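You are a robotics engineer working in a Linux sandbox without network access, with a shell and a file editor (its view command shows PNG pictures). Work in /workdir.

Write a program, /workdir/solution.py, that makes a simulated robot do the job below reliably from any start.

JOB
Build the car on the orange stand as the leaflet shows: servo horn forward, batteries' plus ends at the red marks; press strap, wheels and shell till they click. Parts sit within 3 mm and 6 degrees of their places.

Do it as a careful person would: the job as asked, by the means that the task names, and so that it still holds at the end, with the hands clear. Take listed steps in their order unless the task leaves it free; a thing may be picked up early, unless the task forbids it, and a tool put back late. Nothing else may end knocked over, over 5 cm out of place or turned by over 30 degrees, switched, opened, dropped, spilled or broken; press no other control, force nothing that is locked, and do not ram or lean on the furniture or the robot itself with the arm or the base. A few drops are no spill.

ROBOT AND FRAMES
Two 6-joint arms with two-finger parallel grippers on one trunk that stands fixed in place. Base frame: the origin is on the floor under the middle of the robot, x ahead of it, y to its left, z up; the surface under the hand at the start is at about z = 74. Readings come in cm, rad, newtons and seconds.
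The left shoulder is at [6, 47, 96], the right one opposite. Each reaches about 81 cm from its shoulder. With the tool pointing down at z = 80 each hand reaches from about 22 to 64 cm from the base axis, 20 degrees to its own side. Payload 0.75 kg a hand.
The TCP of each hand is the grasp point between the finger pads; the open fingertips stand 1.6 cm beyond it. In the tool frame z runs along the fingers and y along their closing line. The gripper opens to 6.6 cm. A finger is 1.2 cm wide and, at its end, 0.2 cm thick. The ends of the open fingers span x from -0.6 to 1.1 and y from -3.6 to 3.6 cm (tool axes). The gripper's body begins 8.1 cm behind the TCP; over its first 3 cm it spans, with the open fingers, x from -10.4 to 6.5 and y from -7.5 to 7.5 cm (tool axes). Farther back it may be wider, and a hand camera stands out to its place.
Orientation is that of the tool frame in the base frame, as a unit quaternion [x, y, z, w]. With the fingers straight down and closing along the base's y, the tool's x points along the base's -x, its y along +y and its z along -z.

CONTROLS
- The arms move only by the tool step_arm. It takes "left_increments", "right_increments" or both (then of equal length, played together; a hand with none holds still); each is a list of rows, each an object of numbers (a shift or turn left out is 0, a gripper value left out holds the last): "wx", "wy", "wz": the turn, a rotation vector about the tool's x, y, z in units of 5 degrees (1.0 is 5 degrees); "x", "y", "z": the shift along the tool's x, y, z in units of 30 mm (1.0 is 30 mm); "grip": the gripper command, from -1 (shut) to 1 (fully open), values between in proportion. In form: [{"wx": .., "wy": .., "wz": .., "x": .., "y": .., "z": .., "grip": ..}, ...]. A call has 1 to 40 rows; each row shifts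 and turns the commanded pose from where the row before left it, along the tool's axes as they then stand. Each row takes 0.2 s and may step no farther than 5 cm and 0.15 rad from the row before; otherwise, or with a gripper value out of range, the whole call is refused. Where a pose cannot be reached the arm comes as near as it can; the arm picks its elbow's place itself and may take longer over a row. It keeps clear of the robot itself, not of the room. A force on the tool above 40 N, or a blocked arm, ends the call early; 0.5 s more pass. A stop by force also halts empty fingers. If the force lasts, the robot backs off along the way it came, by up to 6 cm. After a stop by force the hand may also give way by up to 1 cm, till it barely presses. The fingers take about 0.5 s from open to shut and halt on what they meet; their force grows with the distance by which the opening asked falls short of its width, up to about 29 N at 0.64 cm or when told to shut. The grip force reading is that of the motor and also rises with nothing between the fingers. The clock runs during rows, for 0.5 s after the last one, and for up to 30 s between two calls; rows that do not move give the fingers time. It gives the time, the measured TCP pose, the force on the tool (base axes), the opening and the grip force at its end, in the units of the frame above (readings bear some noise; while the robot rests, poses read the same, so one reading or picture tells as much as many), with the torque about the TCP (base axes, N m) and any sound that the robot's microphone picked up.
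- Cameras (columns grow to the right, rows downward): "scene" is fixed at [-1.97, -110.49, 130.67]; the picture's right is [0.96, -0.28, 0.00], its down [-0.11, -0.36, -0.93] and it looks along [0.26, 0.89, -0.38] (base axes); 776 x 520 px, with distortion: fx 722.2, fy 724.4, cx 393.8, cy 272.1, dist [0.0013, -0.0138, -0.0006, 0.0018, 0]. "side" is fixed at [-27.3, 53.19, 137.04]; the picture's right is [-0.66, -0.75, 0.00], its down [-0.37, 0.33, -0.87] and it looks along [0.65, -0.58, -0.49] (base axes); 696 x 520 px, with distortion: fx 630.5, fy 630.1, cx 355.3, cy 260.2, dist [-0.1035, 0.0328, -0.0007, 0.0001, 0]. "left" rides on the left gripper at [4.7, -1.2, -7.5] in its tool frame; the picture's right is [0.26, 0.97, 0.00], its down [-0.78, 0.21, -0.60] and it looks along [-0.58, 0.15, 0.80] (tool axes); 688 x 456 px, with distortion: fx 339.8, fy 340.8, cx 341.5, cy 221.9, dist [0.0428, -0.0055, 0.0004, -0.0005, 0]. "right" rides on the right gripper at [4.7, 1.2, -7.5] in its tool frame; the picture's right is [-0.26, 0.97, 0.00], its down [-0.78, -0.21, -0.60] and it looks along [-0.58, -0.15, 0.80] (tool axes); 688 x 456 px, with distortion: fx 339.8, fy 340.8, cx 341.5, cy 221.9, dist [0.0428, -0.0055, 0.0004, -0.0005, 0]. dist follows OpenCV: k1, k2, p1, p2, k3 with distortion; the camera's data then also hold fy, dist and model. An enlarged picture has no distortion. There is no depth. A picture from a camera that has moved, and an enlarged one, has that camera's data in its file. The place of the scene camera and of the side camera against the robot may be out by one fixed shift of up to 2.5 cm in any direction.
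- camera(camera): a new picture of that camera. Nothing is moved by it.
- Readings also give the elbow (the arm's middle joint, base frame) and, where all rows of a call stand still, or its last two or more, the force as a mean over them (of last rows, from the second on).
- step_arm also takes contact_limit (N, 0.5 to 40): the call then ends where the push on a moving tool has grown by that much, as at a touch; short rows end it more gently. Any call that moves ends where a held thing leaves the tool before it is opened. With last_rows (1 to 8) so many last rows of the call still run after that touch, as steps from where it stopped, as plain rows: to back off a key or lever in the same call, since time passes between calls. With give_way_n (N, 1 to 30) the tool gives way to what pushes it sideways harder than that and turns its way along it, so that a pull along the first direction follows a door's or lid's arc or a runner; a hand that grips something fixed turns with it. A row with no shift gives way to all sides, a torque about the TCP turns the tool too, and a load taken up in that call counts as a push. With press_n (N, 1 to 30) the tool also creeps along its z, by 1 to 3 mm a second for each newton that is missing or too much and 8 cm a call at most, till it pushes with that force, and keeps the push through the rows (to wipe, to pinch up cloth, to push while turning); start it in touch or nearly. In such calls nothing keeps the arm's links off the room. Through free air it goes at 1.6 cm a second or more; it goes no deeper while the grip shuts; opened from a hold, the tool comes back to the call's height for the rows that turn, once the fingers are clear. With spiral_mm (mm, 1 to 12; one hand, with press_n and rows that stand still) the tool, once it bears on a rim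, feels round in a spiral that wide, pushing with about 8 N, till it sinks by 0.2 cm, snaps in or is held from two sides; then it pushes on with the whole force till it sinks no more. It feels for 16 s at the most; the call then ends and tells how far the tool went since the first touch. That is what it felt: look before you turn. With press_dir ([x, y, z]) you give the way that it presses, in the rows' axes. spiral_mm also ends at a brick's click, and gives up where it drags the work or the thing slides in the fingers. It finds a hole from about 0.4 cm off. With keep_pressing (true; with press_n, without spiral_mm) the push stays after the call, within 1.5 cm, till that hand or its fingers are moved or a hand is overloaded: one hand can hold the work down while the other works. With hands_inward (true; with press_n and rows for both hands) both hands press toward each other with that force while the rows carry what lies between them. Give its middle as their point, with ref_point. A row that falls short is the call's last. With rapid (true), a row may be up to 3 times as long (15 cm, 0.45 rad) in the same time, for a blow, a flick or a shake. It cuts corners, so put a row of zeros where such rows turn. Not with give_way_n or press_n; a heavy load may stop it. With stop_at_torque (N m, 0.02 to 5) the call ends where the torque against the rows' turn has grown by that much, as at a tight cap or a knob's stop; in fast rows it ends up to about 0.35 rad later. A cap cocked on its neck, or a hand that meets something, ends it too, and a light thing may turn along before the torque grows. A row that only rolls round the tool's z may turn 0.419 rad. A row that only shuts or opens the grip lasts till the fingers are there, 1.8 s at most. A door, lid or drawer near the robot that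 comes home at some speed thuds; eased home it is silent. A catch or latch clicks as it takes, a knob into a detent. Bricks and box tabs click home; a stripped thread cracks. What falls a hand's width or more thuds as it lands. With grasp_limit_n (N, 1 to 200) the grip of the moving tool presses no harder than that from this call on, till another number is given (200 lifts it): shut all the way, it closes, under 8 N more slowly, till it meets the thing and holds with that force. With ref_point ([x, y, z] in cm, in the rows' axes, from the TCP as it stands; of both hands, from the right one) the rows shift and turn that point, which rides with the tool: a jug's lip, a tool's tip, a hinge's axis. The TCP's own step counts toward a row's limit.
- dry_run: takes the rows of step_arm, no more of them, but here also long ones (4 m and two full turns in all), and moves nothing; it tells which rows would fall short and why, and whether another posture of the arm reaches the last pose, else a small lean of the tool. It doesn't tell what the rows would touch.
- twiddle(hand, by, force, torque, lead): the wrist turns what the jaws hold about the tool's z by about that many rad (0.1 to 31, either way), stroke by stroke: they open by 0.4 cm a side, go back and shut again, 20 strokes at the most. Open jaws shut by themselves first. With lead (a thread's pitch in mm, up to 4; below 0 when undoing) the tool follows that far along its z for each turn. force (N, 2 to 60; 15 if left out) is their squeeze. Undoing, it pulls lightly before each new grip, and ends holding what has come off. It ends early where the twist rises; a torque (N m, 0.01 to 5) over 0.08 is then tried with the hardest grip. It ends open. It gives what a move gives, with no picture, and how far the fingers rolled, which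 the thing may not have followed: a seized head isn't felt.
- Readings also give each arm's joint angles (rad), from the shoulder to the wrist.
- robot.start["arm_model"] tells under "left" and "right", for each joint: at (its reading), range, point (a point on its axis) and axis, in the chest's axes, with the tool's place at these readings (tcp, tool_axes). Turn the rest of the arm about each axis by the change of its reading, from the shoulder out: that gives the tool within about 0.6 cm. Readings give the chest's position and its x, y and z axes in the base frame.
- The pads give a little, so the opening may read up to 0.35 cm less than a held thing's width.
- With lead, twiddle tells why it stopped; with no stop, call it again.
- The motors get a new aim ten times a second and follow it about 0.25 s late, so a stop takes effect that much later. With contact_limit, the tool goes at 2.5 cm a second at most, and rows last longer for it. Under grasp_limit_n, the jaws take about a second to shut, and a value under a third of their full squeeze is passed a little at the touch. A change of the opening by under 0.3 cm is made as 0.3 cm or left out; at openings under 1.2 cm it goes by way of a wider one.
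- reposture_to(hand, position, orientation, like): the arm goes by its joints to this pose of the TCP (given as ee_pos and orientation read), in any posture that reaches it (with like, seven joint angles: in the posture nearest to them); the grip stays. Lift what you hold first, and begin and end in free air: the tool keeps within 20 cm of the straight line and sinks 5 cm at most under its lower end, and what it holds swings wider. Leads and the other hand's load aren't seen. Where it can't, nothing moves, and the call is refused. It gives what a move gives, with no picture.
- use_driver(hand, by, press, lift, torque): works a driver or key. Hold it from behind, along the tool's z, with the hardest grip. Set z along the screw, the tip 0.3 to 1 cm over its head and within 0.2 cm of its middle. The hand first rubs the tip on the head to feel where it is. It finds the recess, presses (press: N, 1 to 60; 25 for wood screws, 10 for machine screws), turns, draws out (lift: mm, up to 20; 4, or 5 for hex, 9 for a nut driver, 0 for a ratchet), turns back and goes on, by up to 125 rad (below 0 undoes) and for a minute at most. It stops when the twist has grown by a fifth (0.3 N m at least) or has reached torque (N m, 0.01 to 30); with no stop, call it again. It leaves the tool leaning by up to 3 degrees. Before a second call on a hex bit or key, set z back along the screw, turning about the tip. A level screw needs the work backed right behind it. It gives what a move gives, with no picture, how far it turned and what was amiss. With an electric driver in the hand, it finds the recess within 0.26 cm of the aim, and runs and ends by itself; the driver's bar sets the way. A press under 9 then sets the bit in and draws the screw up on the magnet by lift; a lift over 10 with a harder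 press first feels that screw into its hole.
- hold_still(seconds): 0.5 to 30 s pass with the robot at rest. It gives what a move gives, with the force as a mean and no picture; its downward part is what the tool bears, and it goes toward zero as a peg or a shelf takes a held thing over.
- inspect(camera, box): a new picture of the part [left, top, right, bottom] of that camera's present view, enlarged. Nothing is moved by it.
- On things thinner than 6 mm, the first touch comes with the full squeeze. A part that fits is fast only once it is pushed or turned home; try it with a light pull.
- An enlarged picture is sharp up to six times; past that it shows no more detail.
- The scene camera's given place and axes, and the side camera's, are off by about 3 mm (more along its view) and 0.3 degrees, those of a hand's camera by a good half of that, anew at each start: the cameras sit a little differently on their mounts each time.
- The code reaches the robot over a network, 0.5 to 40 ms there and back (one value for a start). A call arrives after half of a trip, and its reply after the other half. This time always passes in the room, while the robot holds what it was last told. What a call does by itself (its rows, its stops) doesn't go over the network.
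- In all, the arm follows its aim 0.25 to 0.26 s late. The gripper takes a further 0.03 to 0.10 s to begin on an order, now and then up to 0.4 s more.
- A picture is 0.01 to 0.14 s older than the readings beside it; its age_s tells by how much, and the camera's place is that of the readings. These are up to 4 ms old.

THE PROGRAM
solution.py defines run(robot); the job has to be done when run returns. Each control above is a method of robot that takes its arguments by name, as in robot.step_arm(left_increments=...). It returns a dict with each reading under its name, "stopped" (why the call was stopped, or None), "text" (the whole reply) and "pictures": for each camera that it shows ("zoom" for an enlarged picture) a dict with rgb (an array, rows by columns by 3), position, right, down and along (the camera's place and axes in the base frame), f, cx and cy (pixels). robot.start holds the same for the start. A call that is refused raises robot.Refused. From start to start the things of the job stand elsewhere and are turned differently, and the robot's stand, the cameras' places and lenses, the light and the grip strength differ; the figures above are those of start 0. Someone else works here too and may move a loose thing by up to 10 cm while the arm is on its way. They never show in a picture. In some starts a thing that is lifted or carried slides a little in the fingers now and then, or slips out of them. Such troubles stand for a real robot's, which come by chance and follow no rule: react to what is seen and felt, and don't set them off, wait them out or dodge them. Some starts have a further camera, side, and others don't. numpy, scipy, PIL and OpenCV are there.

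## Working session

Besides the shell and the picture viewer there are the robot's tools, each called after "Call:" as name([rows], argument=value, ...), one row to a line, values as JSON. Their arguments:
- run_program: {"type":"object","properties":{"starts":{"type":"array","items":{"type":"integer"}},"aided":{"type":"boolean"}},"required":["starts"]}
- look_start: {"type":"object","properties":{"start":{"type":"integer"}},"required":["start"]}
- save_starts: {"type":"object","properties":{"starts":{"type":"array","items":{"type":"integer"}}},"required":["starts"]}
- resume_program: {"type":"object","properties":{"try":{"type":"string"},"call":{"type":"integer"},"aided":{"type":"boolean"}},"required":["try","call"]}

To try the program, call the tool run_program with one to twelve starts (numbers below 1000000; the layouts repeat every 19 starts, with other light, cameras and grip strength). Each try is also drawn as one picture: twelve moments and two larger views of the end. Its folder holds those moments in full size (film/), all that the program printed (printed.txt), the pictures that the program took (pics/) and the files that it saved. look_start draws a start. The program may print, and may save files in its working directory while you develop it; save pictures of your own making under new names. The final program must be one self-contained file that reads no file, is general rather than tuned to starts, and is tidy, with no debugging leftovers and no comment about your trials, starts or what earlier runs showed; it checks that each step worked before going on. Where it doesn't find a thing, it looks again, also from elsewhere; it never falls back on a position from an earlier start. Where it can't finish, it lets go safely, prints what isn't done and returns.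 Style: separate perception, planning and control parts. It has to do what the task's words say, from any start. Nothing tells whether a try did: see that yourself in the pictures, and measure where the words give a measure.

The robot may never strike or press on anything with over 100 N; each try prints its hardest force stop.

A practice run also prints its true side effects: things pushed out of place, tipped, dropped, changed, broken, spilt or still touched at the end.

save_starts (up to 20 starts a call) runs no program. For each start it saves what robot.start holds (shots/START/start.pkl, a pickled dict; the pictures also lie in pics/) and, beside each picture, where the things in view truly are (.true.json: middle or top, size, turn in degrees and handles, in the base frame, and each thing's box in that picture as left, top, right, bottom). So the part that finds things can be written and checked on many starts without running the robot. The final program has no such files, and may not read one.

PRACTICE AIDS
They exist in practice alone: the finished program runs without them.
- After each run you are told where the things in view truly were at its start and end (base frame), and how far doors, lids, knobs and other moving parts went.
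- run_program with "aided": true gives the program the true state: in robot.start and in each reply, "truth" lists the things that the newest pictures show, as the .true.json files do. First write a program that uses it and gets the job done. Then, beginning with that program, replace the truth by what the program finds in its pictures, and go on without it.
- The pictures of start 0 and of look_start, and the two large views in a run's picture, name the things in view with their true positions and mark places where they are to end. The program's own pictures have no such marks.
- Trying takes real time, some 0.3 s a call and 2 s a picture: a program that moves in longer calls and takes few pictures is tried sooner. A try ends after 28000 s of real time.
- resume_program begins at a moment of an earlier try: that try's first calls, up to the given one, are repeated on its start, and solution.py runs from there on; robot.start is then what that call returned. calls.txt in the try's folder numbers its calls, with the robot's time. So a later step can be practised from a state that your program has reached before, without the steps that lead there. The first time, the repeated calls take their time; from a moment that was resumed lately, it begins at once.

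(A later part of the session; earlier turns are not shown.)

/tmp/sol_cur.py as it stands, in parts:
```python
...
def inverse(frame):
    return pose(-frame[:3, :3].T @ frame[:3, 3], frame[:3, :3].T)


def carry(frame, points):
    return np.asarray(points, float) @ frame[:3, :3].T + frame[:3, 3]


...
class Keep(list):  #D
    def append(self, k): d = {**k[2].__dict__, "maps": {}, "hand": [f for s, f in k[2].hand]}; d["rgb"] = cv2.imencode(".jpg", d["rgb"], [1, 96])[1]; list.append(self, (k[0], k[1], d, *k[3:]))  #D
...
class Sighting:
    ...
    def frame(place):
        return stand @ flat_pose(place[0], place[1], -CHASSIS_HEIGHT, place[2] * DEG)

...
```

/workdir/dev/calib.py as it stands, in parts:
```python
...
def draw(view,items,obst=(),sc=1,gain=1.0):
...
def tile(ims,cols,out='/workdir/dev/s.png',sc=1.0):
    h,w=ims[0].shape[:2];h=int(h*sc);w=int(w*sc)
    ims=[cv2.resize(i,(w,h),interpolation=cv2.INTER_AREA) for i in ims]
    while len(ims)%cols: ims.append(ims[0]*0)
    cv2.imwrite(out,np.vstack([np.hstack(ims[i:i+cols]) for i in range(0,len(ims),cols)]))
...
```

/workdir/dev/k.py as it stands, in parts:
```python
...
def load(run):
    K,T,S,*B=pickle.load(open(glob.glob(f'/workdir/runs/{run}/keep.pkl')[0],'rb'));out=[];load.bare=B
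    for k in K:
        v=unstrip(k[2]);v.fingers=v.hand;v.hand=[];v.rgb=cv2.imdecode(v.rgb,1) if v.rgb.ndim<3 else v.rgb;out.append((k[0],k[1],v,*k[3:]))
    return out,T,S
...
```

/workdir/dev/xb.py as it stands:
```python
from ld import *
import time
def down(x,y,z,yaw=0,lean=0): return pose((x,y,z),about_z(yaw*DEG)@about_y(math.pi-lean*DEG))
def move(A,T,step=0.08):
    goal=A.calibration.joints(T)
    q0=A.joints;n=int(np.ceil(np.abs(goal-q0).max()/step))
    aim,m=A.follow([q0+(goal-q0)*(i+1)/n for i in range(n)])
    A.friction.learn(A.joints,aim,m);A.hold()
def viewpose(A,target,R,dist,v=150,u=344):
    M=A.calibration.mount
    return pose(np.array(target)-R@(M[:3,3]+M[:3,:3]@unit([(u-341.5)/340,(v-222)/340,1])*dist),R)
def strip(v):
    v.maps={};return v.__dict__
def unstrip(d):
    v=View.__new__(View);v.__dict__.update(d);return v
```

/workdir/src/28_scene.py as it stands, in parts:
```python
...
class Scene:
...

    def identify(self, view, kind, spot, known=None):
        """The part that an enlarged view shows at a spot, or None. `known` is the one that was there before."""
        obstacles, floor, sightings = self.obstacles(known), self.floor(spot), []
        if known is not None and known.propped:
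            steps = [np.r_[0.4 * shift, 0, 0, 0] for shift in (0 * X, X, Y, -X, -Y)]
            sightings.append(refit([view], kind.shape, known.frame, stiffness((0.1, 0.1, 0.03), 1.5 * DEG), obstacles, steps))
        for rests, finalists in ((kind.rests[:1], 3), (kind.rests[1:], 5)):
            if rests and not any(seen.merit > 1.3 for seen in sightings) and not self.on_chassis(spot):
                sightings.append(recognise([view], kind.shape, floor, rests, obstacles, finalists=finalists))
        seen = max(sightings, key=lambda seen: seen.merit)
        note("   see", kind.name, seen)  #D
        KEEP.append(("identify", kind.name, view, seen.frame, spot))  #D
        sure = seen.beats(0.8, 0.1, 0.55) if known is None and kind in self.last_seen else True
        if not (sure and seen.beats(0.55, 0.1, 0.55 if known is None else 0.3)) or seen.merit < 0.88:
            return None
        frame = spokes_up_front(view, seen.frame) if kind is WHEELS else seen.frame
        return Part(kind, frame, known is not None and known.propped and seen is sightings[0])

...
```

Call:
run_program(starts=[0,1,3,8], aided=true)

```text
start 0: the program ran to its end; ended at 664 s after 342 calls; force stops 0; side effects: none; picture: runs/034_start0/film.png
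truly, at the start (base frame, cm): club motor middle [41.6, 11.0, 74.8], turned 62.0 degrees; steering servo middle [35.3, 7.3, 74.9], turned -17.0 degrees; race battery middle [43.5, -19.6, 74.9], turned 90.0 degrees; race battery middle [43.5, -23.8, 74.9], turned 90.0 degrees; race battery middle [43.5, -28.0, 74.9], turned 90.0 degrees; race battery middle [43.5, -32.2, 74.9], turned 90.0 degrees; motor strap middle [40.7, 2.3, 74.6], turned -160.0 degrees; race wheel middle [29.5, -19.7, 75.6], turned 0.0 degrees; race wheel middle [29.5, -24.3, 75.6], turned 0.0 degrees; race wheel middle [29.5, 14.3, 75.6], turned 180.0 degrees; race wheel middle [29.5, 9.7, 75.6], turned 180.0 degrees; blue body shell middle [41.3, 27.9, 75.9], turned -132.0 degrees; model car leaflet middle [56.2, -8.6, 88.3], turned -88.0 degrees
truly, at the end (base frame, cm): club motor middle [41.6, 11.0, 74.8], turned 62.0 degrees; steering servo middle [35.3, 7.3, 74.9], turned -17.0 degrees; race battery middle [43.5, -19.6, 74.9], turned 90.0 degrees; race battery middle [43.5, -23.8, 74.9], turned 90.0 degrees; race battery middle [43.5, -28.0, 74.9], turned 90.0 degrees; race battery middle [43.5, -32.2, 74.9], turned 90.0 degrees; motor strap middle [40.7, 2.3, 74.6], turned -160.0 degrees; race wheel middle [43.5, -8.0, 80.0], turned 0.0 degrees; race wheel middle [34.1, -8.0, 80.0], turned 0.0 degrees; race wheel middle [43.5, -2.0, 80.0], turned 180.0 degrees; race wheel middle [34.1, -2.0, 80.0], turned 180.0 degrees; blue body shell middle [41.3, 27.9, 75.9], turned -132.0 degrees; white paint pot middle [53.8, -52.8, 76.2], turned -87.0 degrees; green paint pot middle [53.0, -58.0, 76.2], turned -85.0 degrees; red paint pot middle [58.5, -50.5, 76.2], turned -110.0 degrees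; junior prize cup middle [46.5, -72.5, 78.9], turned -81.0 degrees
The car is built.
time 461 sim 663.9 moves 17 setbacks 13 MB 215

start 1: the program ran to its end; ended at 732 s after 285 calls; force stops 0; side effects: none; picture: runs/034_start1/film.png
truly, at the start (base frame, cm): club motor middle [48.4, 16.8, 74.8], turned -90.0 degrees; steering servo middle [49.4, -0.9, 74.9], turned -79.0 degrees; race battery middle [58.5, -29.6, 74.9], turned 90.0 degrees; race battery middle [58.5, -33.8, 74.9], turned 90.0 degrees; race battery middle [58.5, -38.0, 74.9], turned 90.0 degrees; race battery middle [58.5, -42.2, 74.9], turned 90.0 degrees; motor strap middle [62.2, 11.6, 74.6], turned 51.0 degrees; race wheel middle [44.5, -29.7, 75.6], turned 0.0 degrees; race wheel middle [44.5, -34.3, 75.6], turned 0.0 degrees; race wheel middle [44.5, 4.3, 75.6], turned 180.0 degrees; race wheel middle [44.5, -0.3, 75.6], turned 180.0 degrees; blue body shell middle [53.3, 26.9, 75.9], turned -73.0 degrees; model car leaflet middle [70.7, -19.7, 88.3], turned -88.0 degrees
truly, at the end (base frame, cm): club motor middle [48.4, 16.8, 74.8], turned -90.0 degrees; steering servo middle [49.4, -0.9, 74.9], turned -79.0 degrees; race battery middle [58.5, -29.6, 74.9], turned 90.0 degrees; race battery middle [58.5, -33.8, 74.9], turned 90.0 degrees; race battery middle [58.5, -38.0, 74.9], turned 90.0 degrees; race battery middle [58.5, -42.2, 74.9], turned 90.0 degrees; motor strap middle [62.2, 11.6, 74.6], turned 51.0 degrees; race wheel middle [49.0, -20.1, 74.5], turned -14.0 degrees; race wheel middle [49.1, -18.0, 80.0], turned 0.0 degrees; race wheel middle [49.1, -12.0, 80.0], turned -180.0 degrees; race wheel middle [58.5, -18.0, 80.0], turned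 0.0 degrees; blue body shell middle [53.3, 26.9, 75.9], turned -73.0 degrees
The car is built.
time 7065 sim 731.9 moves 8 setbacks 12 MB 223

start 3: the program ran to its end; ended at 661 s after 341 calls; force stops 0; side effects: none; picture: runs/034_start3/film.png
truly, at the start (base frame, cm): club motor middle [42.9, 0.6, 74.8], turned -5.0 degrees; steering servo middle [33.8, 1.3, 74.9], turned -98.0 degrees; race battery middle [43.5, -24.6, 74.9], turned 90.0 degrees; race battery middle [43.5, -28.8, 74.9], turned 90.0 degrees; race battery middle [43.5, -33.0, 74.9], turned 90.0 degrees; race battery middle [43.5, -37.2, 74.9], turned 90.0 degrees; motor strap middle [28.1, 18.6, 74.6], turned 37.0 degrees; race wheel middle [29.5, -24.7, 75.6], turned 0.0 degrees; race wheel middle [29.5, -29.3, 75.6], turned 0.0 degrees; race wheel middle [29.5, 9.3, 75.6], turned 180.0 degrees; race wheel middle [29.5, 4.7, 75.6], turned 180.0 degrees; blue body shell middle [47.8, 21.5, 75.9], turned -73.0 degrees; model car leaflet middle [55.8, -8.1, 88.3], turned -87.0 degrees
truly, at the end (base frame, cm): club motor middle [42.9, 0.7, 74.8], turned -5.0 degrees; steering servo middle [39.4, -4.3, 74.9], turned -103.0 degrees; race battery middle [43.5, -24.6, 74.9], turned 90.0 degrees; race battery middle [43.5, -28.8, 74.9], turned 90.0 degrees; race battery middle [43.5, -33.0, 74.9], turned 90.0 degrees; race battery middle [43.5, -37.2, 74.9], turned 90.0 degrees; motor strap middle [28.1, 18.6, 74.6], turned 37.0 degrees; race wheel middle [34.2, -14.8, 75.3], turned 0.0 degrees; race wheel middle [34.1, -13.0, 80.0], turned 0.0 degrees; race wheel middle [43.5, -7.0, 80.0], turned 0.0 degrees; race wheel middle [43.5, -13.0, 80.0], turned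 0.0 degrees; blue body shell middle [47.8, 21.5, 75.9], turned -73.0 degrees; white paint pot middle [53.8, -57.8, 76.2], turned -87.0 degrees; green paint pot middle [53.0, -63.0, 76.2], turned -85.0 degrees; red paint pot middle [58.5, -55.5, 76.2], turned -110.0 degrees; blue paint pot middle [59.2, -60.0, 76.2], turned -115.0 degrees
The car is built.
time 373 sim 660.6 moves 15 setbacks 11 MB 227

start 8: the program ran to its end; ended at 815 s after 206 calls; force stops 0; side effects: none; picture: runs/034_start8/film.png
truly, at the start (base frame, cm): club motor middle [41.3, -19.2, 74.8], turned 170.0 degrees; steering servo middle [29.7, -9.3, 74.9], turned -11.0 degrees; race battery middle [48.5, -24.6, 74.9], turned 90.0 degrees; race battery middle [48.5, -28.8, 74.9], turned 90.0 degrees; race battery middle [48.5, -33.0, 74.9], turned 90.0 degrees; race battery middle [48.5, -37.2, 74.9], turned 90.0 degrees; motor strap middle [36.9, 21.2, 74.6], turned -129.0 degrees; race wheel middle [34.5, -24.7, 75.6], turned 0.0 degrees; race wheel middle [34.5, -29.3, 75.6], turned 0.0 degrees; race wheel middle [34.5, 9.3, 75.6], turned 180.0 degrees; race wheel middle [34.5, 4.7, 75.6], turned 180.0 degrees; blue body shell middle [46.8, 25.8, 75.9], turned 30.0 degrees; model car leaflet middle [61.0, -7.1, 88.3], turned -90.0 degrees
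truly, at the end (base frame, cm): club motor middle [41.3, -19.2, 74.8], turned 170.0 degrees; steering servo middle [29.7, -9.3, 74.9], turned -11.0 degrees; race battery middle [48.5, -24.6, 74.9], turned 90.0 degrees; race battery middle [48.5, -28.8, 74.9], turned 90.0 degrees; race battery middle [48.5, -33.0, 74.9], turned 90.0 degrees; race battery middle [48.5, -37.2, 74.9], turned 90.0 degrees; motor strap middle [36.9, 21.2, 74.6], turned -129.0 degrees; race wheel middle [39.1, -16.3, 74.5], turned -7.0 degrees; race wheel middle [39.1, -13.0, 80.0], turned 0.0 degrees; race wheel middle [48.5, -13.0, 80.0], turned 0.0 degrees; race wheel middle [48.6, -13.7, 75.1], turned 7.0 degrees; blue body shell middle [46.8, 25.8, 75.9], turned 30.0 degrees; white paint pot middle [58.8, -57.8, 76.2], turned -87.0 degrees; green paint pot middle [58.0, -63.0, 76.2], turned -85.0 degrees; red paint pot middle [63.5, -55.5, 76.2], turned -110.0 degrees; junior prize cup middle [51.5, -77.5, 78.9], turned -81.0 degrees
The car is built.
time 15457 sim 815.2 moves 5 setbacks 18 MB 218
```

```bash
cd /workdir; cat > dev/dl.py <<'E'
import sys,glob,re
for d in sorted(glob.glob(f'/workdir/runs/{sys.argv[1]}_start*'),key=lambda d:int(d.split('start')[1])):
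    if len(sys.argv)>2 and d.split('start')[1] not in sys.argv[2:]: continue
    print('==',d.split('/')[-1]);last=None;n=0
    for l in open(d+'/log.txt'):
        l=l.rstrip()
        if l.startswith('@@'): o=l[:230]
        elif l.startswith('##'):
            w=l.split();i=w.index('from');o='   '+w[i-2][0].upper()+('!' if w[i-1]=='True' else '~')+' '+re.sub(r' call.*','',' '.join(w[i+1:]))
        elif l.startswith('!!'):
            if 'forced' in l: continue
            o='     '+l[:70]
        elif l.startswith('   askew'): o='     '+re.sub(r'\[\(.*','',l)[:90]
        elif 'Traceback' in l or 'Error' in l: o=l
        else: continue
        k=re.sub(r'[-\d. ]','',o)
        if k==last: n+=1;continue
        if n: print('        (x%d more)'%n)
        n=0;last=k;print(o)
E
python dev/dl.py 034
```

```text
== 034_start0
   R! [ 27.98 -19.7 75.63] to [32.58 -8. 80.05] cost 1.03
@@ drop front left wheel hover tool [-4.69 -4.76  0.38] [(-4.6, -4.9, 1.3, 90, 0.0), (-9.2, -19.3, 1.6, 90, 0.0), (-9.2, 19.3, 1.6, 90, 180.0), (-9.2, 14.7, 1.6, 90, 180.0)] t 73
   R! [ 27.99 -24.3 75.63] to [32.58 -8. 80.03] cost 0.54
        (x1 more)
     !! Lost the wheel is not where it was call 58
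   R! [32.58 -9.94 75.24] to [42. -7.96 80.02] cost 0.81
     !! Lost the wheel is not where it was call 61
   R! [32.6 -9.91 75.24] to [42. -7.96 80.02] cost 0.81
     !! Lost the wheel is not where it was call 64
        askew wheel [31.3  -6.3  79.92] yaw 154 up 0.85  0.32 0.89 0.99 
        (x1 more)
   R! [32.58 -9.96 75.24] to [42. -7.96 80.02] cost 0.50
@@ drop rear left wheel hover tool [ 4.91 -4.31  0.26] [(4.9, -4.9, 1.3, 90, 0.0), (-4.6, -3.0, 6.0, 90, 0.0), (-9.2, 19.3, 1.6, 90, 180.0), (-9.2, 14.7, 1.6, 90, 180.0)] t 176
   R! [42.11 -9.9 75.24] to [42. -7.96 80.02] cost 0.20
     !! Setback the wheel has moved call 86
   R! [42.09 -9.95 75.24] to [42. -7.96 80.02] cost 0.36
   L! [27.96 9.7 75.63] to [32.57 -1.99 80.02] cost 1.40
@@ drop front right wheel late tool [-4.85  5.39  1.91] [(4.8, -3.0, 6.0, 90, 0.0), (-4.6, -3.0, 6.0, 90, 0.0), (-9.2, 19.3, 1.6, 90, 180.0), (-5.3, 6.1, 1.3, 90, -178.0)] t 234
   L! [31.85 1.25 75.24] to [32.57 -1.99 80.02] cost 0.87
     !! Setback the wheel has moved call 126
   L! [31.88 1.16 75.24] to [32.57 -1.99 80.02] cost 0.89
        (x1 more)
@@ drop rear right wheel hover tool [4.97 3.93 0.53] [(4.8, -3.0, 6.0, 90, 0.0), (-4.6, -3.0, 6.0, 90, 0.0), (5.0, 4.6, 1.3, 90, 179.0), (-4.6, 3.0, 6.0, 90, 180.0)] t 293
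   L! [42.17 -0.36 75.24] to [42. -2.01 80.03] cost 2.71
     !! Setback the wheel has moved call 170
   L~ [42.15 -0.35 75.24] to [26. 1. 75.24] cost 5.66
     !! Setback the wheel has moved call 172
   L! [42.17 -0.37 75.24] to [42. -2.01 80.03] cost 2.73
     !! Setback the wheel has moved call 174
   L~ [42.16 -0.37 75.24] to [26. 1. 75.24] cost 5.66
     !! Setback the wheel has moved call 176
   L! [42.15 -0.34 75.24] to [42. -2.01 80.03] cost 2.71
== 034_start1
   R! [ 43.96 -29.65 75.63] to [ 48.61 -18. 80.05] cost 0.60
@@ drop front left wheel hover tool [-4.71 -4.33  0.3 ] [(-4.7, -5.1, 0.5, 180, -14.0), (-9.2, -19.3, 1.6, 90, 0.0), (-9.2, 19.3, 1.6, 90, 180.0), (-9.2, 14.7, 1.6, 90, 180.0)] t 81
        askew wheel [ 48.6  -20.12  74.35] yaw 123 up -0.12  0.84 0.98 1.00 
   R! [ 43.96 -34.25 75.63] to [ 48.6 -17.99 80.03] cost 0.60
        (x1 more)
@@ drop rear left wheel hover tool [ 4.79 -4.47  0.68] [(-4.7, -5.1, 0.5, 180, -14.0), (-4.6, -3.0, 6.0, 90, 0.0), (-9.2, 19.3, 1.6, 90, 180.0), (4.9, -4.8, 1.3, 90, 0.0)] t 150
   R! [ 58.08 -19.76 75.24] to [ 58.02 -17.97 80.02] cost 4.92
     !! Setback the wheel has moved call 82
   R! [ 57.99 -19.87 75.24] to [ 58.02 -17.97 80.02] cost 1.99
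        (x1 more)
@@ drop front right wheel hover tool [-4.47  4.16  0.76] [(-4.7, -5.1, 0.5, 180, -14.0), (-4.6, -3.0, 6.0, 90, 0.0), (-4.6, 4.5, 1.3, 90, -180.0), (4.8, -3.0, 6.0, 90, 0.0)] t 246
   R! [ 48.6 -10.46 75.24] to [ 48.58 -12.01 80.01] cost 0.85
   R~ [ 48.6 -20.12 74.35] to [ 43.5 -23.5 75.25] cost 16.44
     !! Setback the wheel has moved call 170
     !! Setback no wheel can be reached call 171
        (x6 more)
@@ SKIP rear right wheel [(-4.7, -5.1, 0.5, 180, -14.0), (-4.6, -3.0, 6.0, 90, 0.0), (-4.6, 3.0, 6.0, 90, -180.0), (4.8, -3.0, 6.0, 90, 0.0)]
== 034_start3
   R! [ 30. -25.65 75.63] to [ 34.59 -14.04 80.07] cost 1.05
@@ drop front left wheel hover tool [-4.71 -4.51  0.41] [(-4.5, -4.8, 1.3, 90, 0.0), (-9.2, -19.3, 1.6, 90, 0.0), (-9.2, 19.3, 1.6, 90, 180.0), (-9.2, 14.7, 1.6, 90, 180.0)] t 69
   R! [ 29.99 -30.25 75.63] to [ 34.58 -14.02 80.04] cost 0.55
        (x1 more)
@@ drop rear left wheel late tool [ 4.65 -4.6   1.89] [(-4.5, -4.8, 1.3, 90, 0.0), (-4.6, -3.0, 6.0, 90, 0.0), (-9.2, 19.3, 1.6, 90, 180.0), (-1.9, -8.9, 1.3, 90, 86.0)] t 133
   R! [ 37.44 -19.95 75.24] to [ 44.01 -13.96 80.03] cost 0.20
        (x1 more)
     !! Lost the wheel is not where it was call 116
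   R! [ 34.59 -15.76 75.77] to [34.55 -8. 80.04] cost 0.62
     !! Lost the wheel is not where it was call 119
   R! [ 34.61 -15.77 75.77] to [34.55 -8. 80.04] cost 0.84
     !! Lost the wheel is not where it was call 122
   R! [ 34.61 -15.77 75.77] to [34.55 -8. 80.04] cost 0.84
     !! Lost the wheel is not where it was call 125
   R! [ 34.61 -15.77 75.77] to [34.55 -8. 80.04] cost 0.62
     !! Lost the wheel is not where it was call 128
   R! [ 34.61 -15.77 75.77] to [34.55 -8. 80.04] cost 0.62
     !! Lost the wheel is not where it was call 131
   R! [ 34.61 -15.77 75.77] to [34.55 -8. 80.04] cost 0.62
     !! Lost the wheel is not where it was call 134
   R! [ 34.73 -15.78 75.24] to [34.55 -8. 80.04] cost 1.60
     !! Setback the wheel has moved call 137
@@ SKIP front right wheel [(-4.5, -4.8, 1.3, 90, 0.0), (-4.6, -3.0, 6.0, 90, 0.0), (-9.2, 19.3, 1.6, 90, 180.0), (4.8, -3.0, 6.0, 90, 0.0)]
   R! [29.97 8.29 75.63] to [43.98 -7.96 80.04] cost 1.63
@@ drop rear right wheel late tool [4.76 4.27 2.05] [(-4.5, -4.8, 1.3, 90, 0.0), (-4.6, -3.0, 6.0, 90, 0.0), (2.7, 5.2, 1.3, 90, -93.0), (4.8, -3.0, 6.0, 90, 0.0)] t 285
   L~ [42. -5.8 75.24] to [28. -1.5 75.24] cost 4.53
   R! [28. -1.5 75.24] to [43.98 -7.96 80.04] cost 0.84
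== 034_start8
   R! [ 33.97 -23.65 75.63] to [ 38.6 -12. 80.06] cost 0.56
@@ drop front left wheel hover tool [-4.62 -4.15  0.47] [(-4.6, -6.3, 0.5, 180, -7.0), (-9.2, -19.3, 1.6, 90, 0.0), (-9.2, 19.3, 1.6, 90, 180.0), (-9.2, 14.7, 1.6, 90, 180.0)] t 62
        askew wheel [ 38.58 -15.32  74.54] yaw -24 up -0.03  0.90 0.96 1.00 
   R! [ 33.97 -28.25 75.63] to [ 38.59 -12. 80.03] cost 0.56
        (x1 more)
@@ drop rear left wheel late tool [ 4.75 -4.4   2.16] [(-4.6, -6.3, 0.5, 180, -7.0), (-4.6, -3.0, 6.0, 90, 0.0), (-9.2, 19.3, 1.6, 90, 180.0), (4.9, -3.7, 1.1, 35, 7.0)] t 122
        askew wheel [ 48.07 -12.71  75.13] yaw 0 up 0.56  0.99 0.49 1.00 
   R! [33.98 10.29 75.63] to [ 48.01 -11.95 80.03] cost 2.82
   R~ [ 38.58 -15.32 74.54] to [ 33.5 -15.5 75.25] cost 13.91
     !! Lost the wheel is not where it was call 97
        askew wheel [ 38.57 -15.33  74.43] yaw 79 up -0.09  0.85 0.97 1.00 
     !! Setback no wheel can be reached call 101
        (x6 more)
@@ SKIP front right wheel [(-4.6, -6.3, 0.5, 180, -7.0), (-4.6, -3.0, 6.0, 90, 0.0), (4.8, -3.0, 6.0, 90, 0.0), (4.9, -3.7, 1.1, 35, 7.0)]
     !! Setback no wheel can be reached call 101
        (x7 more)
@@ SKIP rear right wheel [(-4.6, -6.3, 0.5, 180, -7.0), (-4.6, -3.0, 6.0, 90, 0.0), (4.8, -3.0, 6.0, 90, 0.0), (4.9, -3.7, 1.1, 35, 7.0)]
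```

```bash
cd /workdir; cat dev/k.py dev/sheet.py dev/kp.py | head -70; grep -v "settle\|route\|peck\|press\|push\|  stand\|  room\|  hold" runs/034_start0/log.txt | sed -n '28,90p' | cut -c1-150
```

```text
from calib import *
from xb import unstrip
SH=dict(motor=MOTOR,strap=STRAP,servo=SERVO,battery=BATTERY,wheel=WHEEL,shell=SHELL)
def load(run):
    K,T,S,*B=pickle.load(open(glob.glob(f'/workdir/runs/{run}/keep.pkl')[0],'rb'));out=[];load.bare=B
    for k in K:
        v=unstrip(k[2]);v.fingers=v.hand;v.hand=[];v.rgb=cv2.imdecode(v.rgb,1) if v.rgb.ndim<3 else v.rgb;out.append((k[0],k[1],v,*k[3:]))
    return out,T,S
if __name__=='__main__':
    K,T,S=load(sys.argv[1]);sel=eval('K['+sys.argv[2]+']') if ':' in sys.argv[2] else [k for k in K if k[0] in sys.argv[2] and (len(sys.argv)<4 or k[1] in sys.argv[3])]
    ims=[]
    for k in sel:
        im=draw(k[2],[(SH[k[1]],k[3])],gain=1.3);cv2.putText(im,f'{[id(x) for x in K].index(id(k))} {k[0]} {k[1]}',(5,25),0,0.9,(0,255,255),2);ims.append(im)
    c=2 if len(ims)<=4 else 3 if len(ims)<=9 else 4
    tile(ims,c,sc={2:.9,3:.7,4:.55}[c])
import sys,cv2,numpy as np,glob
# sheet.py out cols scale rot files...
out,cols,sc,rot=sys.argv[1],int(sys.argv[2]),float(sys.argv[3]),int(sys.argv[4])
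fs=[]
for a in sys.argv[5:]: fs+=sorted(glob.glob(a))
ims=[]
for f in fs:
    im=cv2.imread(f)
    if rot: im=im[::-1,::-1].copy()
    im=cv2.resize(im,(int(688*sc),int(456*sc)),interpolation=cv2.INTER_AREA)
    cv2.putText(im,f.split('/')[-1][:-4],(4,16),0,0.55,(0,255,255),2)
    ims.append(im)
while len(ims)%cols: ims.append(ims[0]*0)
cv2.imwrite(out,np.vstack([np.hstack(ims[i:i+cols]) for i in range(0,len(ims),cols)]))
from k import *
st=pickle.load(open('/workdir/shots/17/start.pkl','rb'))
K,T,S=load(sys.argv[1])
L={s:Linkage(st['arm_model'][s],pose(st["chest position"])) for s in ('left','right')}
for i,(side,rows,opt,r,aim,tool) in enumerate(T):
    l=L[side]
    rd=pose(r[side+'_ee_pos'],Rotation.from_quat(r[side+'_orientation']).as_matrix())
    q=l.joints(rd);qa=l.joints(aim)
    J=np.array([difference(l.tool(q+s),l.tool(q)) for s in 1e-6*np.eye(6)]).T/1e-6
    W=np.r_[np.array(r[side+'_force'])/100,r[side+'_wrist_torque']]
    e=wrap(qa-q)/DEG
    if abs(e[0])>0.6 or abs(e[3])>1 or e[1]>0.3 or r['stopped']:
        print(i,side[0],'err',e.round(1),'tau',(-J.T@W).round(1),'F',r[side+'_force'],'M',r[side+'_wrist_torque'],r.get('heard',''),'STOP' if r['stopped'] else '')
    stop forced drop
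!! Interrupted forced drop call 30
 search ['wheel'] [32.46 -9.41] right True
   see wheel [32.58 -9.93 75.24] yaw 0 up 1.00  0.98 0.86 1.00
## front left wheel right True from [ 27.99 -24.3   75.63] to [32.58 -8.   80.03] cost 0.54 call 32
   see wheel [ 27.99 -24.29  75.61] yaw -179 up 1.00  0.96 0.98 1.00
   spokes 1.45 4.35
  grasp 2.40 2.48 from 4.28 [ 0.07 -0.02 -0.04]
## rear left wheel right True from [32.58 -9.93 75.24] to [42.   -7.96 80.02] cost 0.81 call 56
   see wheel [ 33.77 -10.72  75.24] yaw -146 up 1.00  0.20 0.33 0.89
!! Lost the wheel is not where it was call 58
 search ['wheel'] [32.58 -9.93] right True
   see wheel [32.58 -9.94 75.24] yaw 0 up 1.00  0.98 0.91 1.00
## rear left wheel right True from [32.58 -9.94 75.24] to [42.   -7.96 80.02] cost 0.81 call 60
   see wheel [34.21 -9.95 75.24] yaw 6 up 1.00  0.26 0.39 0.83
!! Lost the wheel is not where it was call 61
 search ['wheel'] [32.58 -9.94] right True
   see wheel [32.6  -9.91 75.24] yaw 0 up 1.00  0.98 0.91 1.00
## rear left wheel right True from [32.6  -9.91 75.24] to [42.   -7.96 80.02] cost 0.81 call 63
   see wheel [ 34.26 -10.07  75.24] yaw -169 up 1.00  0.25 0.36 0.86
!! Lost the wheel is not where it was call 64
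 search ['wheel'] [32.6  -9.91] right True
   see wheel [32.08 -9.73 75.24] yaw 100 up 1.00  0.31 0.78 1.00
   askew wheel [31.3  -6.3  79.92] yaw 154 up 0.85  0.32 0.89 0.99 [([34.1, -9.9, 75.3], 90, 0.0), ([34.1, -8.0, 80.0], 90, 0.0), ([29.5, 14.3, 75.6],
   askew wheel [32.32 -9.62 74.89] yaw -19 up 0.75  0.38 0.81 1.00 [([34.1, -9.9, 75.3], 90, 0.0), ([34.1, -8.0, 80.0], 90, 0.0), ([29.5, 14.3, 75.6],
 search ['wheel'] [24.  -6.5] right True
   see wheel [ 48.83 -16.56  74.49] yaw 50 up -0.00  0.79 0.22 0.25
   see wheel [32.58 -9.96 75.24] yaw 178 up 1.00  0.97 0.86 1.00
   spokes -0.26 -5.66
## rear left wheel right True from [32.58 -9.96 75.24] to [42.   -7.96 80.02] cost 0.50 call 69
   see wheel [32.55 -9.95 75.24] yaw 179 up 1.00  1.00 0.90 1.00
   spokes 1.24 5.74
  grasp 2.40 2.48 from 3.08 [-0.06 -0.07  0.08]
@@ drop rear left wheel hover tool [ 4.91 -4.31  0.26] [(4.9, -4.9, 1.3, 90, 0.0), (-4.6, -3.0, 6.0, 90, 0.0), (-9.2, 19.3, 1.6, 90, 180.0), (-9.2, 14
    stop forced drop
!! Interrupted forced drop call 83
 search ['wheel'] [42.11 -9.3 ] right True
   see wheel [42.11 -9.9  75.24] yaw 0 up 1.00  0.97 0.90 1.00
## rear left wheel right True from [42.11 -9.9  75.24] to [42.   -7.96 80.02] cost 0.20 call 85
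   see wheel [42.09 -9.95 75.24] yaw -179 up 1.00  0.94 0.80 0.98
   spokes -0.90 -4.28
!! Setback the wheel has moved call 86
## rear left wheel right True from [42.09 -9.95 75.24] to [42.   -7.96 80.02] cost 0.36 call 87
   see wheel [42.25 -9.96 75.24] yaw -175 up 1.00  0.71 0.86 0.99
   spokes -0.93 -4.08
  grasp 2.40 2.48 from 4.28 [-0.03  0.    0.01]
## front right wheel left True from [27.96  9.7  75.63] to [32.57 -1.99 80.02] cost 1.40 call 111
   see wheel [28.    9.73 75.61] yaw 0 up 1.00  0.98 0.98 1.00
   spokes 1.41 6.02
  grasp 2.40 2.48 from 4.28 [-0.06 -0.08  0.01]
@@ drop front right wheel late tool [-4.85  5.39  1.91] [(4.8, -3.0, 6.0, 90, 0.0), (-4.6, -3.0, 6.0, 90, 0.0), (-9.2, 19.3, 1.6, 90, 180.0), (-5.3, 6
!! Interrupted forced drop call 123
 search ['wheel'] [32.31  0.24] left True
   see wheel [31.85  1.25 75.24] yaw -176 up 1.00  0.95 0.92 1.00
## front right wheel left True from [31.85  1.25 75.24] to [32.57 -1.99 80.02] cost 0.87 call 125
   see wheel [31.88  1.16 75.24] yaw 2 up 1.00  0.99 0.95 1.00
   spokes 0.92 4.30
!! Setback the wheel has moved call 126
## front right wheel left True from [31.88  1.16 75.24] to [32.57 -1.99 80.02] cost 0.89 call 127
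   see wheel [31.91  1.05 75.24] yaw -177 up 1.00  0.99 0.92 1.00
   spokes 1.22 -6.35
  grasp 2.40 2.48 from 4.28 [-0.09  0.06 -0.03]
## rear right wheel left True from [27.97 14.3  75.63] to [42.01 -2.04 80.02] cost 2.59 call 152
```

```bash
cd /workdir; grep -v "settle\|route\|peck\|press\|push\|  stand\|  room\|  hold" runs/034_start0/log.txt | sed -n '95,125p' | cut -c1-110; echo; grep -v "settle\|route\|peck\|press\|push\|  stand\|  room" runs/034_start3/log.txt | tail -16 | cut -c1-110
```

```text
!! Interrupted forced drop call 167
 search ['wheel'] [42.03 -1.07] left True
   see wheel [42.17 -0.36 75.24] yaw 0 up 1.00  0.98 0.90 1.00
## rear right wheel left True from [42.17 -0.36 75.24] to [42.   -2.01 80.03] cost 2.71 call 169
   see wheel [42.15 -0.35 75.24] yaw 179 up 1.00  0.98 0.80 1.00
!! Setback the wheel has moved call 170
## rear right wheel left False from [42.15 -0.35 75.24] to [26.    1.   75.24] cost 5.66 call 171
   see wheel [42.17 -0.37 75.24] yaw 0 up 1.00  0.98 0.76 1.00
!! Setback the wheel has moved call 172
## rear right wheel left True from [42.17 -0.37 75.24] to [42.   -2.01 80.03] cost 2.73 call 173
   see wheel [42.16 -0.37 75.24] yaw 179 up 1.00  0.97 0.81 1.00
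!! Setback the wheel has moved call 174
## rear right wheel left False from [42.16 -0.37 75.24] to [26.    1.   75.24] cost 5.66 call 175
   see wheel [42.15 -0.34 75.24] yaw 0 up 1.00  0.97 0.79 1.00
!! Setback the wheel has moved call 176
## rear right wheel left True from [42.15 -0.34 75.24] to [42.   -2.01 80.03] cost 2.71 call 177
   see wheel [42.19 -0.39 75.24] yaw 0 up 1.00  0.98 0.73 1.00
  grasp 2.40 2.48 from 4.28 [-0.03  0.05  0.03]

  grasp 2.40 2.48 from 4.28 [ 0.09 -0.03 -0.02]
@@ drop rear right wheel late tool [4.76 4.27 2.05] [(-4.5, -4.8, 1.3, 90, 0.0), (-4.6, -3.0, 6.0, 90, 0.0), (
!! Interrupted forced drop call 156
 search ['wheel'] [43.94 -6.93] right True
   see wheel [42.   -5.8  75.24] yaw 86 up 1.00  0.89 0.74 1.00
   spokes 1.10 12.58
## rear right wheel left False from [42.   -5.8  75.24] to [28.   -1.5  75.24] cost 4.53 call 158
   see wheel [41.95 -5.75 75.24] yaw 86 up 1.00  0.79 0.63 1.00
   spokes 1.25 6.06
  grasp 2.40 2.48 from 3.38 [ 0.1  -0.    0.02]
  hold [ 0.05  0.   -0.06] [-0.06  0.39 -0.64] 0.97 0.92 1.00
## rear right wheel right True from [28.   -1.5  75.24] to [43.98 -7.96 80.04] cost 0.84 call 188
   see wheel [28.13 -1.39 75.24] yaw 179 up 1.00  0.92 0.97 1.00
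   spokes -1.01 4.45
  grasp 2.38 2.48 from 4.28 [0.02 0.04 0.02]
  hold [0.03 0.   0.26] [-0.05  0.33  0.2 ] 0.87 0.71 0.98
```

```bash
cd /workdir/dev; python - <<'E'
from k import *
K,T,S=load('034_start3')
sel=[k for k in K if k[0] in('hold','identify') and k[1]=='wheel'][-6:]
ims=[]
for k in sel:
    im=draw(k[2],[],gain=1.6);cv2.putText(im,f'{k[0]} eye_y {carry(inverse(k[3]),k[2].frame[:3,3])[1]:.1f}',(5,25),0,0.9,(0,255,255),2);ims.append(im)
tile(ims,3,sc=.5)
E
grep -n "def tile" -A6 calib.py
```

```text
11:def tile(ims,cols,out='/workdir/dev/s.png',sc=1.0):
12-    h,w=ims[0].shape[:2];h=int(h*sc);w=int(w*sc)
13-    ims=[cv2.resize(i,(w,h),interpolation=cv2.INTER_AREA) for i in ims]
14-    while len(ims)%cols: ims.append(ims[0]*0)
15-    cv2.imwrite(out,np.vstack([np.hstack(ims[i:i+cols]) for i in range(0,len(ims),cols)]))
16-def refine(build,P,views,frame,free_pose=(0,1),reaches=(10,7,5,4,3,3),sig=0.15,obst=lambda v:(),fixed=()):
17-    """fit the dims P (dict) of build(P) -> Shape, using plane displacement at the outline points"""
```

View /workdir/dev/s.png

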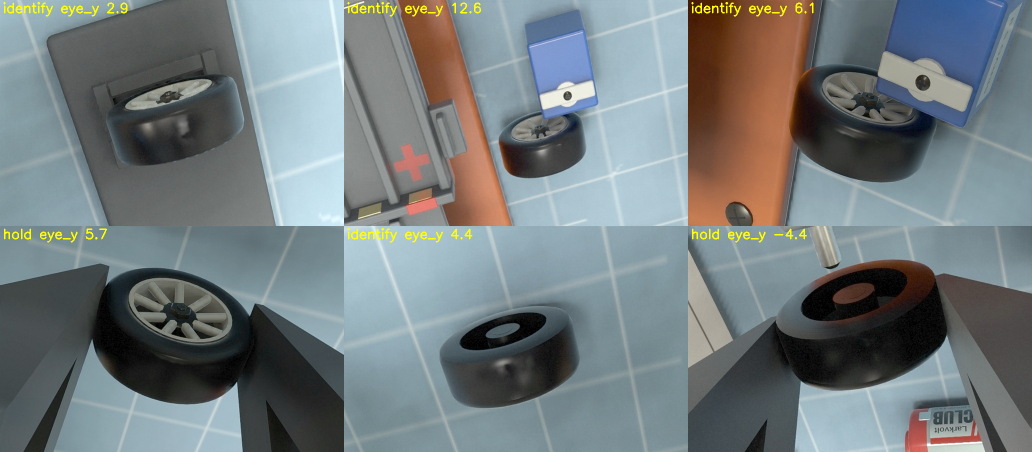

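```bash
cd /workdir; grep -h -A7 "forced drop call" runs/034_start1/log.txt | head -9 | cut -c1-110; grep -h "see wheel\|spokes" runs/034_start8/log.txt | sed -n '3,30p' | cut -c1-110; cd dev; python - <<'E'
from k import *
ims=[]
for run in ('034_start1','034_start8'):
    K,T,S=load(run)
    sel=[k for k in K if k[0] in('askew',) and k[1]=='wheel'][:4]
    for k in sel:
        im=draw(k[2],[(WHEEL,k[3])],gain=1.3);ims.append(im)
tile(ims,4,sc=.45)
E
```

```text
!! Interrupted forced drop call 31
 search ['wheel'] [ 48.47 -18.91] right True
   see wheel [ 48.32 -20.06  75.24] yaw 37 up 1.00  0.55 0.97 1.00
   see wheel [ 45.42 -14.77  75.24] yaw -90 up 1.00  0.17 -0.09 1.00
   askew wheel [ 48.6  -20.12  74.35] yaw 123 up -0.12  0.84 0.98 1.00 [([49.0, -20.1, 74.5], 180, -14.0), ([4
   spokes 0.66 -33.29
## front left wheel right True from [ 43.96 -34.25  75.63] to [ 48.6  -17.99  80.03] cost 0.60 call 34
   see wheel [ 43.98 -34.29  75.61] yaw -179 up 1.00  0.97 0.99 1.00
--
   see wheel [ 38.45 -15.18  75.24] yaw 82 up 1.00  0.57 0.97 1.00
   see wheel [ 69.45 -36.08  74.49] yaw -108 up -0.00  0.19 0.91 1.00
   spokes 0.28 32.72
   see wheel [ 34.   -28.3   75.61] yaw -179 up 1.00  0.97 0.99 1.00
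   spokes 1.41 4.70
   see wheel [34.01  5.71 75.64] yaw 0 up 1.00  0.91 1.00 1.00
   spokes 1.07 2.73
   see wheel [ 48.11 -12.82  75.24] yaw -144 up 1.00  0.61 0.67 1.00
   spokes 1.70 -24.15
   see wheel [34.01 10.3  75.62] yaw 0 up 1.00  0.95 0.99 1.00
   spokes 1.09 2.87
   see wheel [ 38.71 -15.57  74.54] yaw -24 up -0.05  0.53 0.90 0.74
   see wheel [ 38.39 -15.22  75.24] yaw 100 up 1.00  0.53 0.96 1.00
   see wheel [ 54.35 -19.03  74.49] yaw 69 up 0.00  0.76 0.14 0.23
   see wheel [ 69.44 -35.3   74.49] yaw -68 up -0.00  0.19 0.78 1.00
   spokes -0.09 -27.08
```

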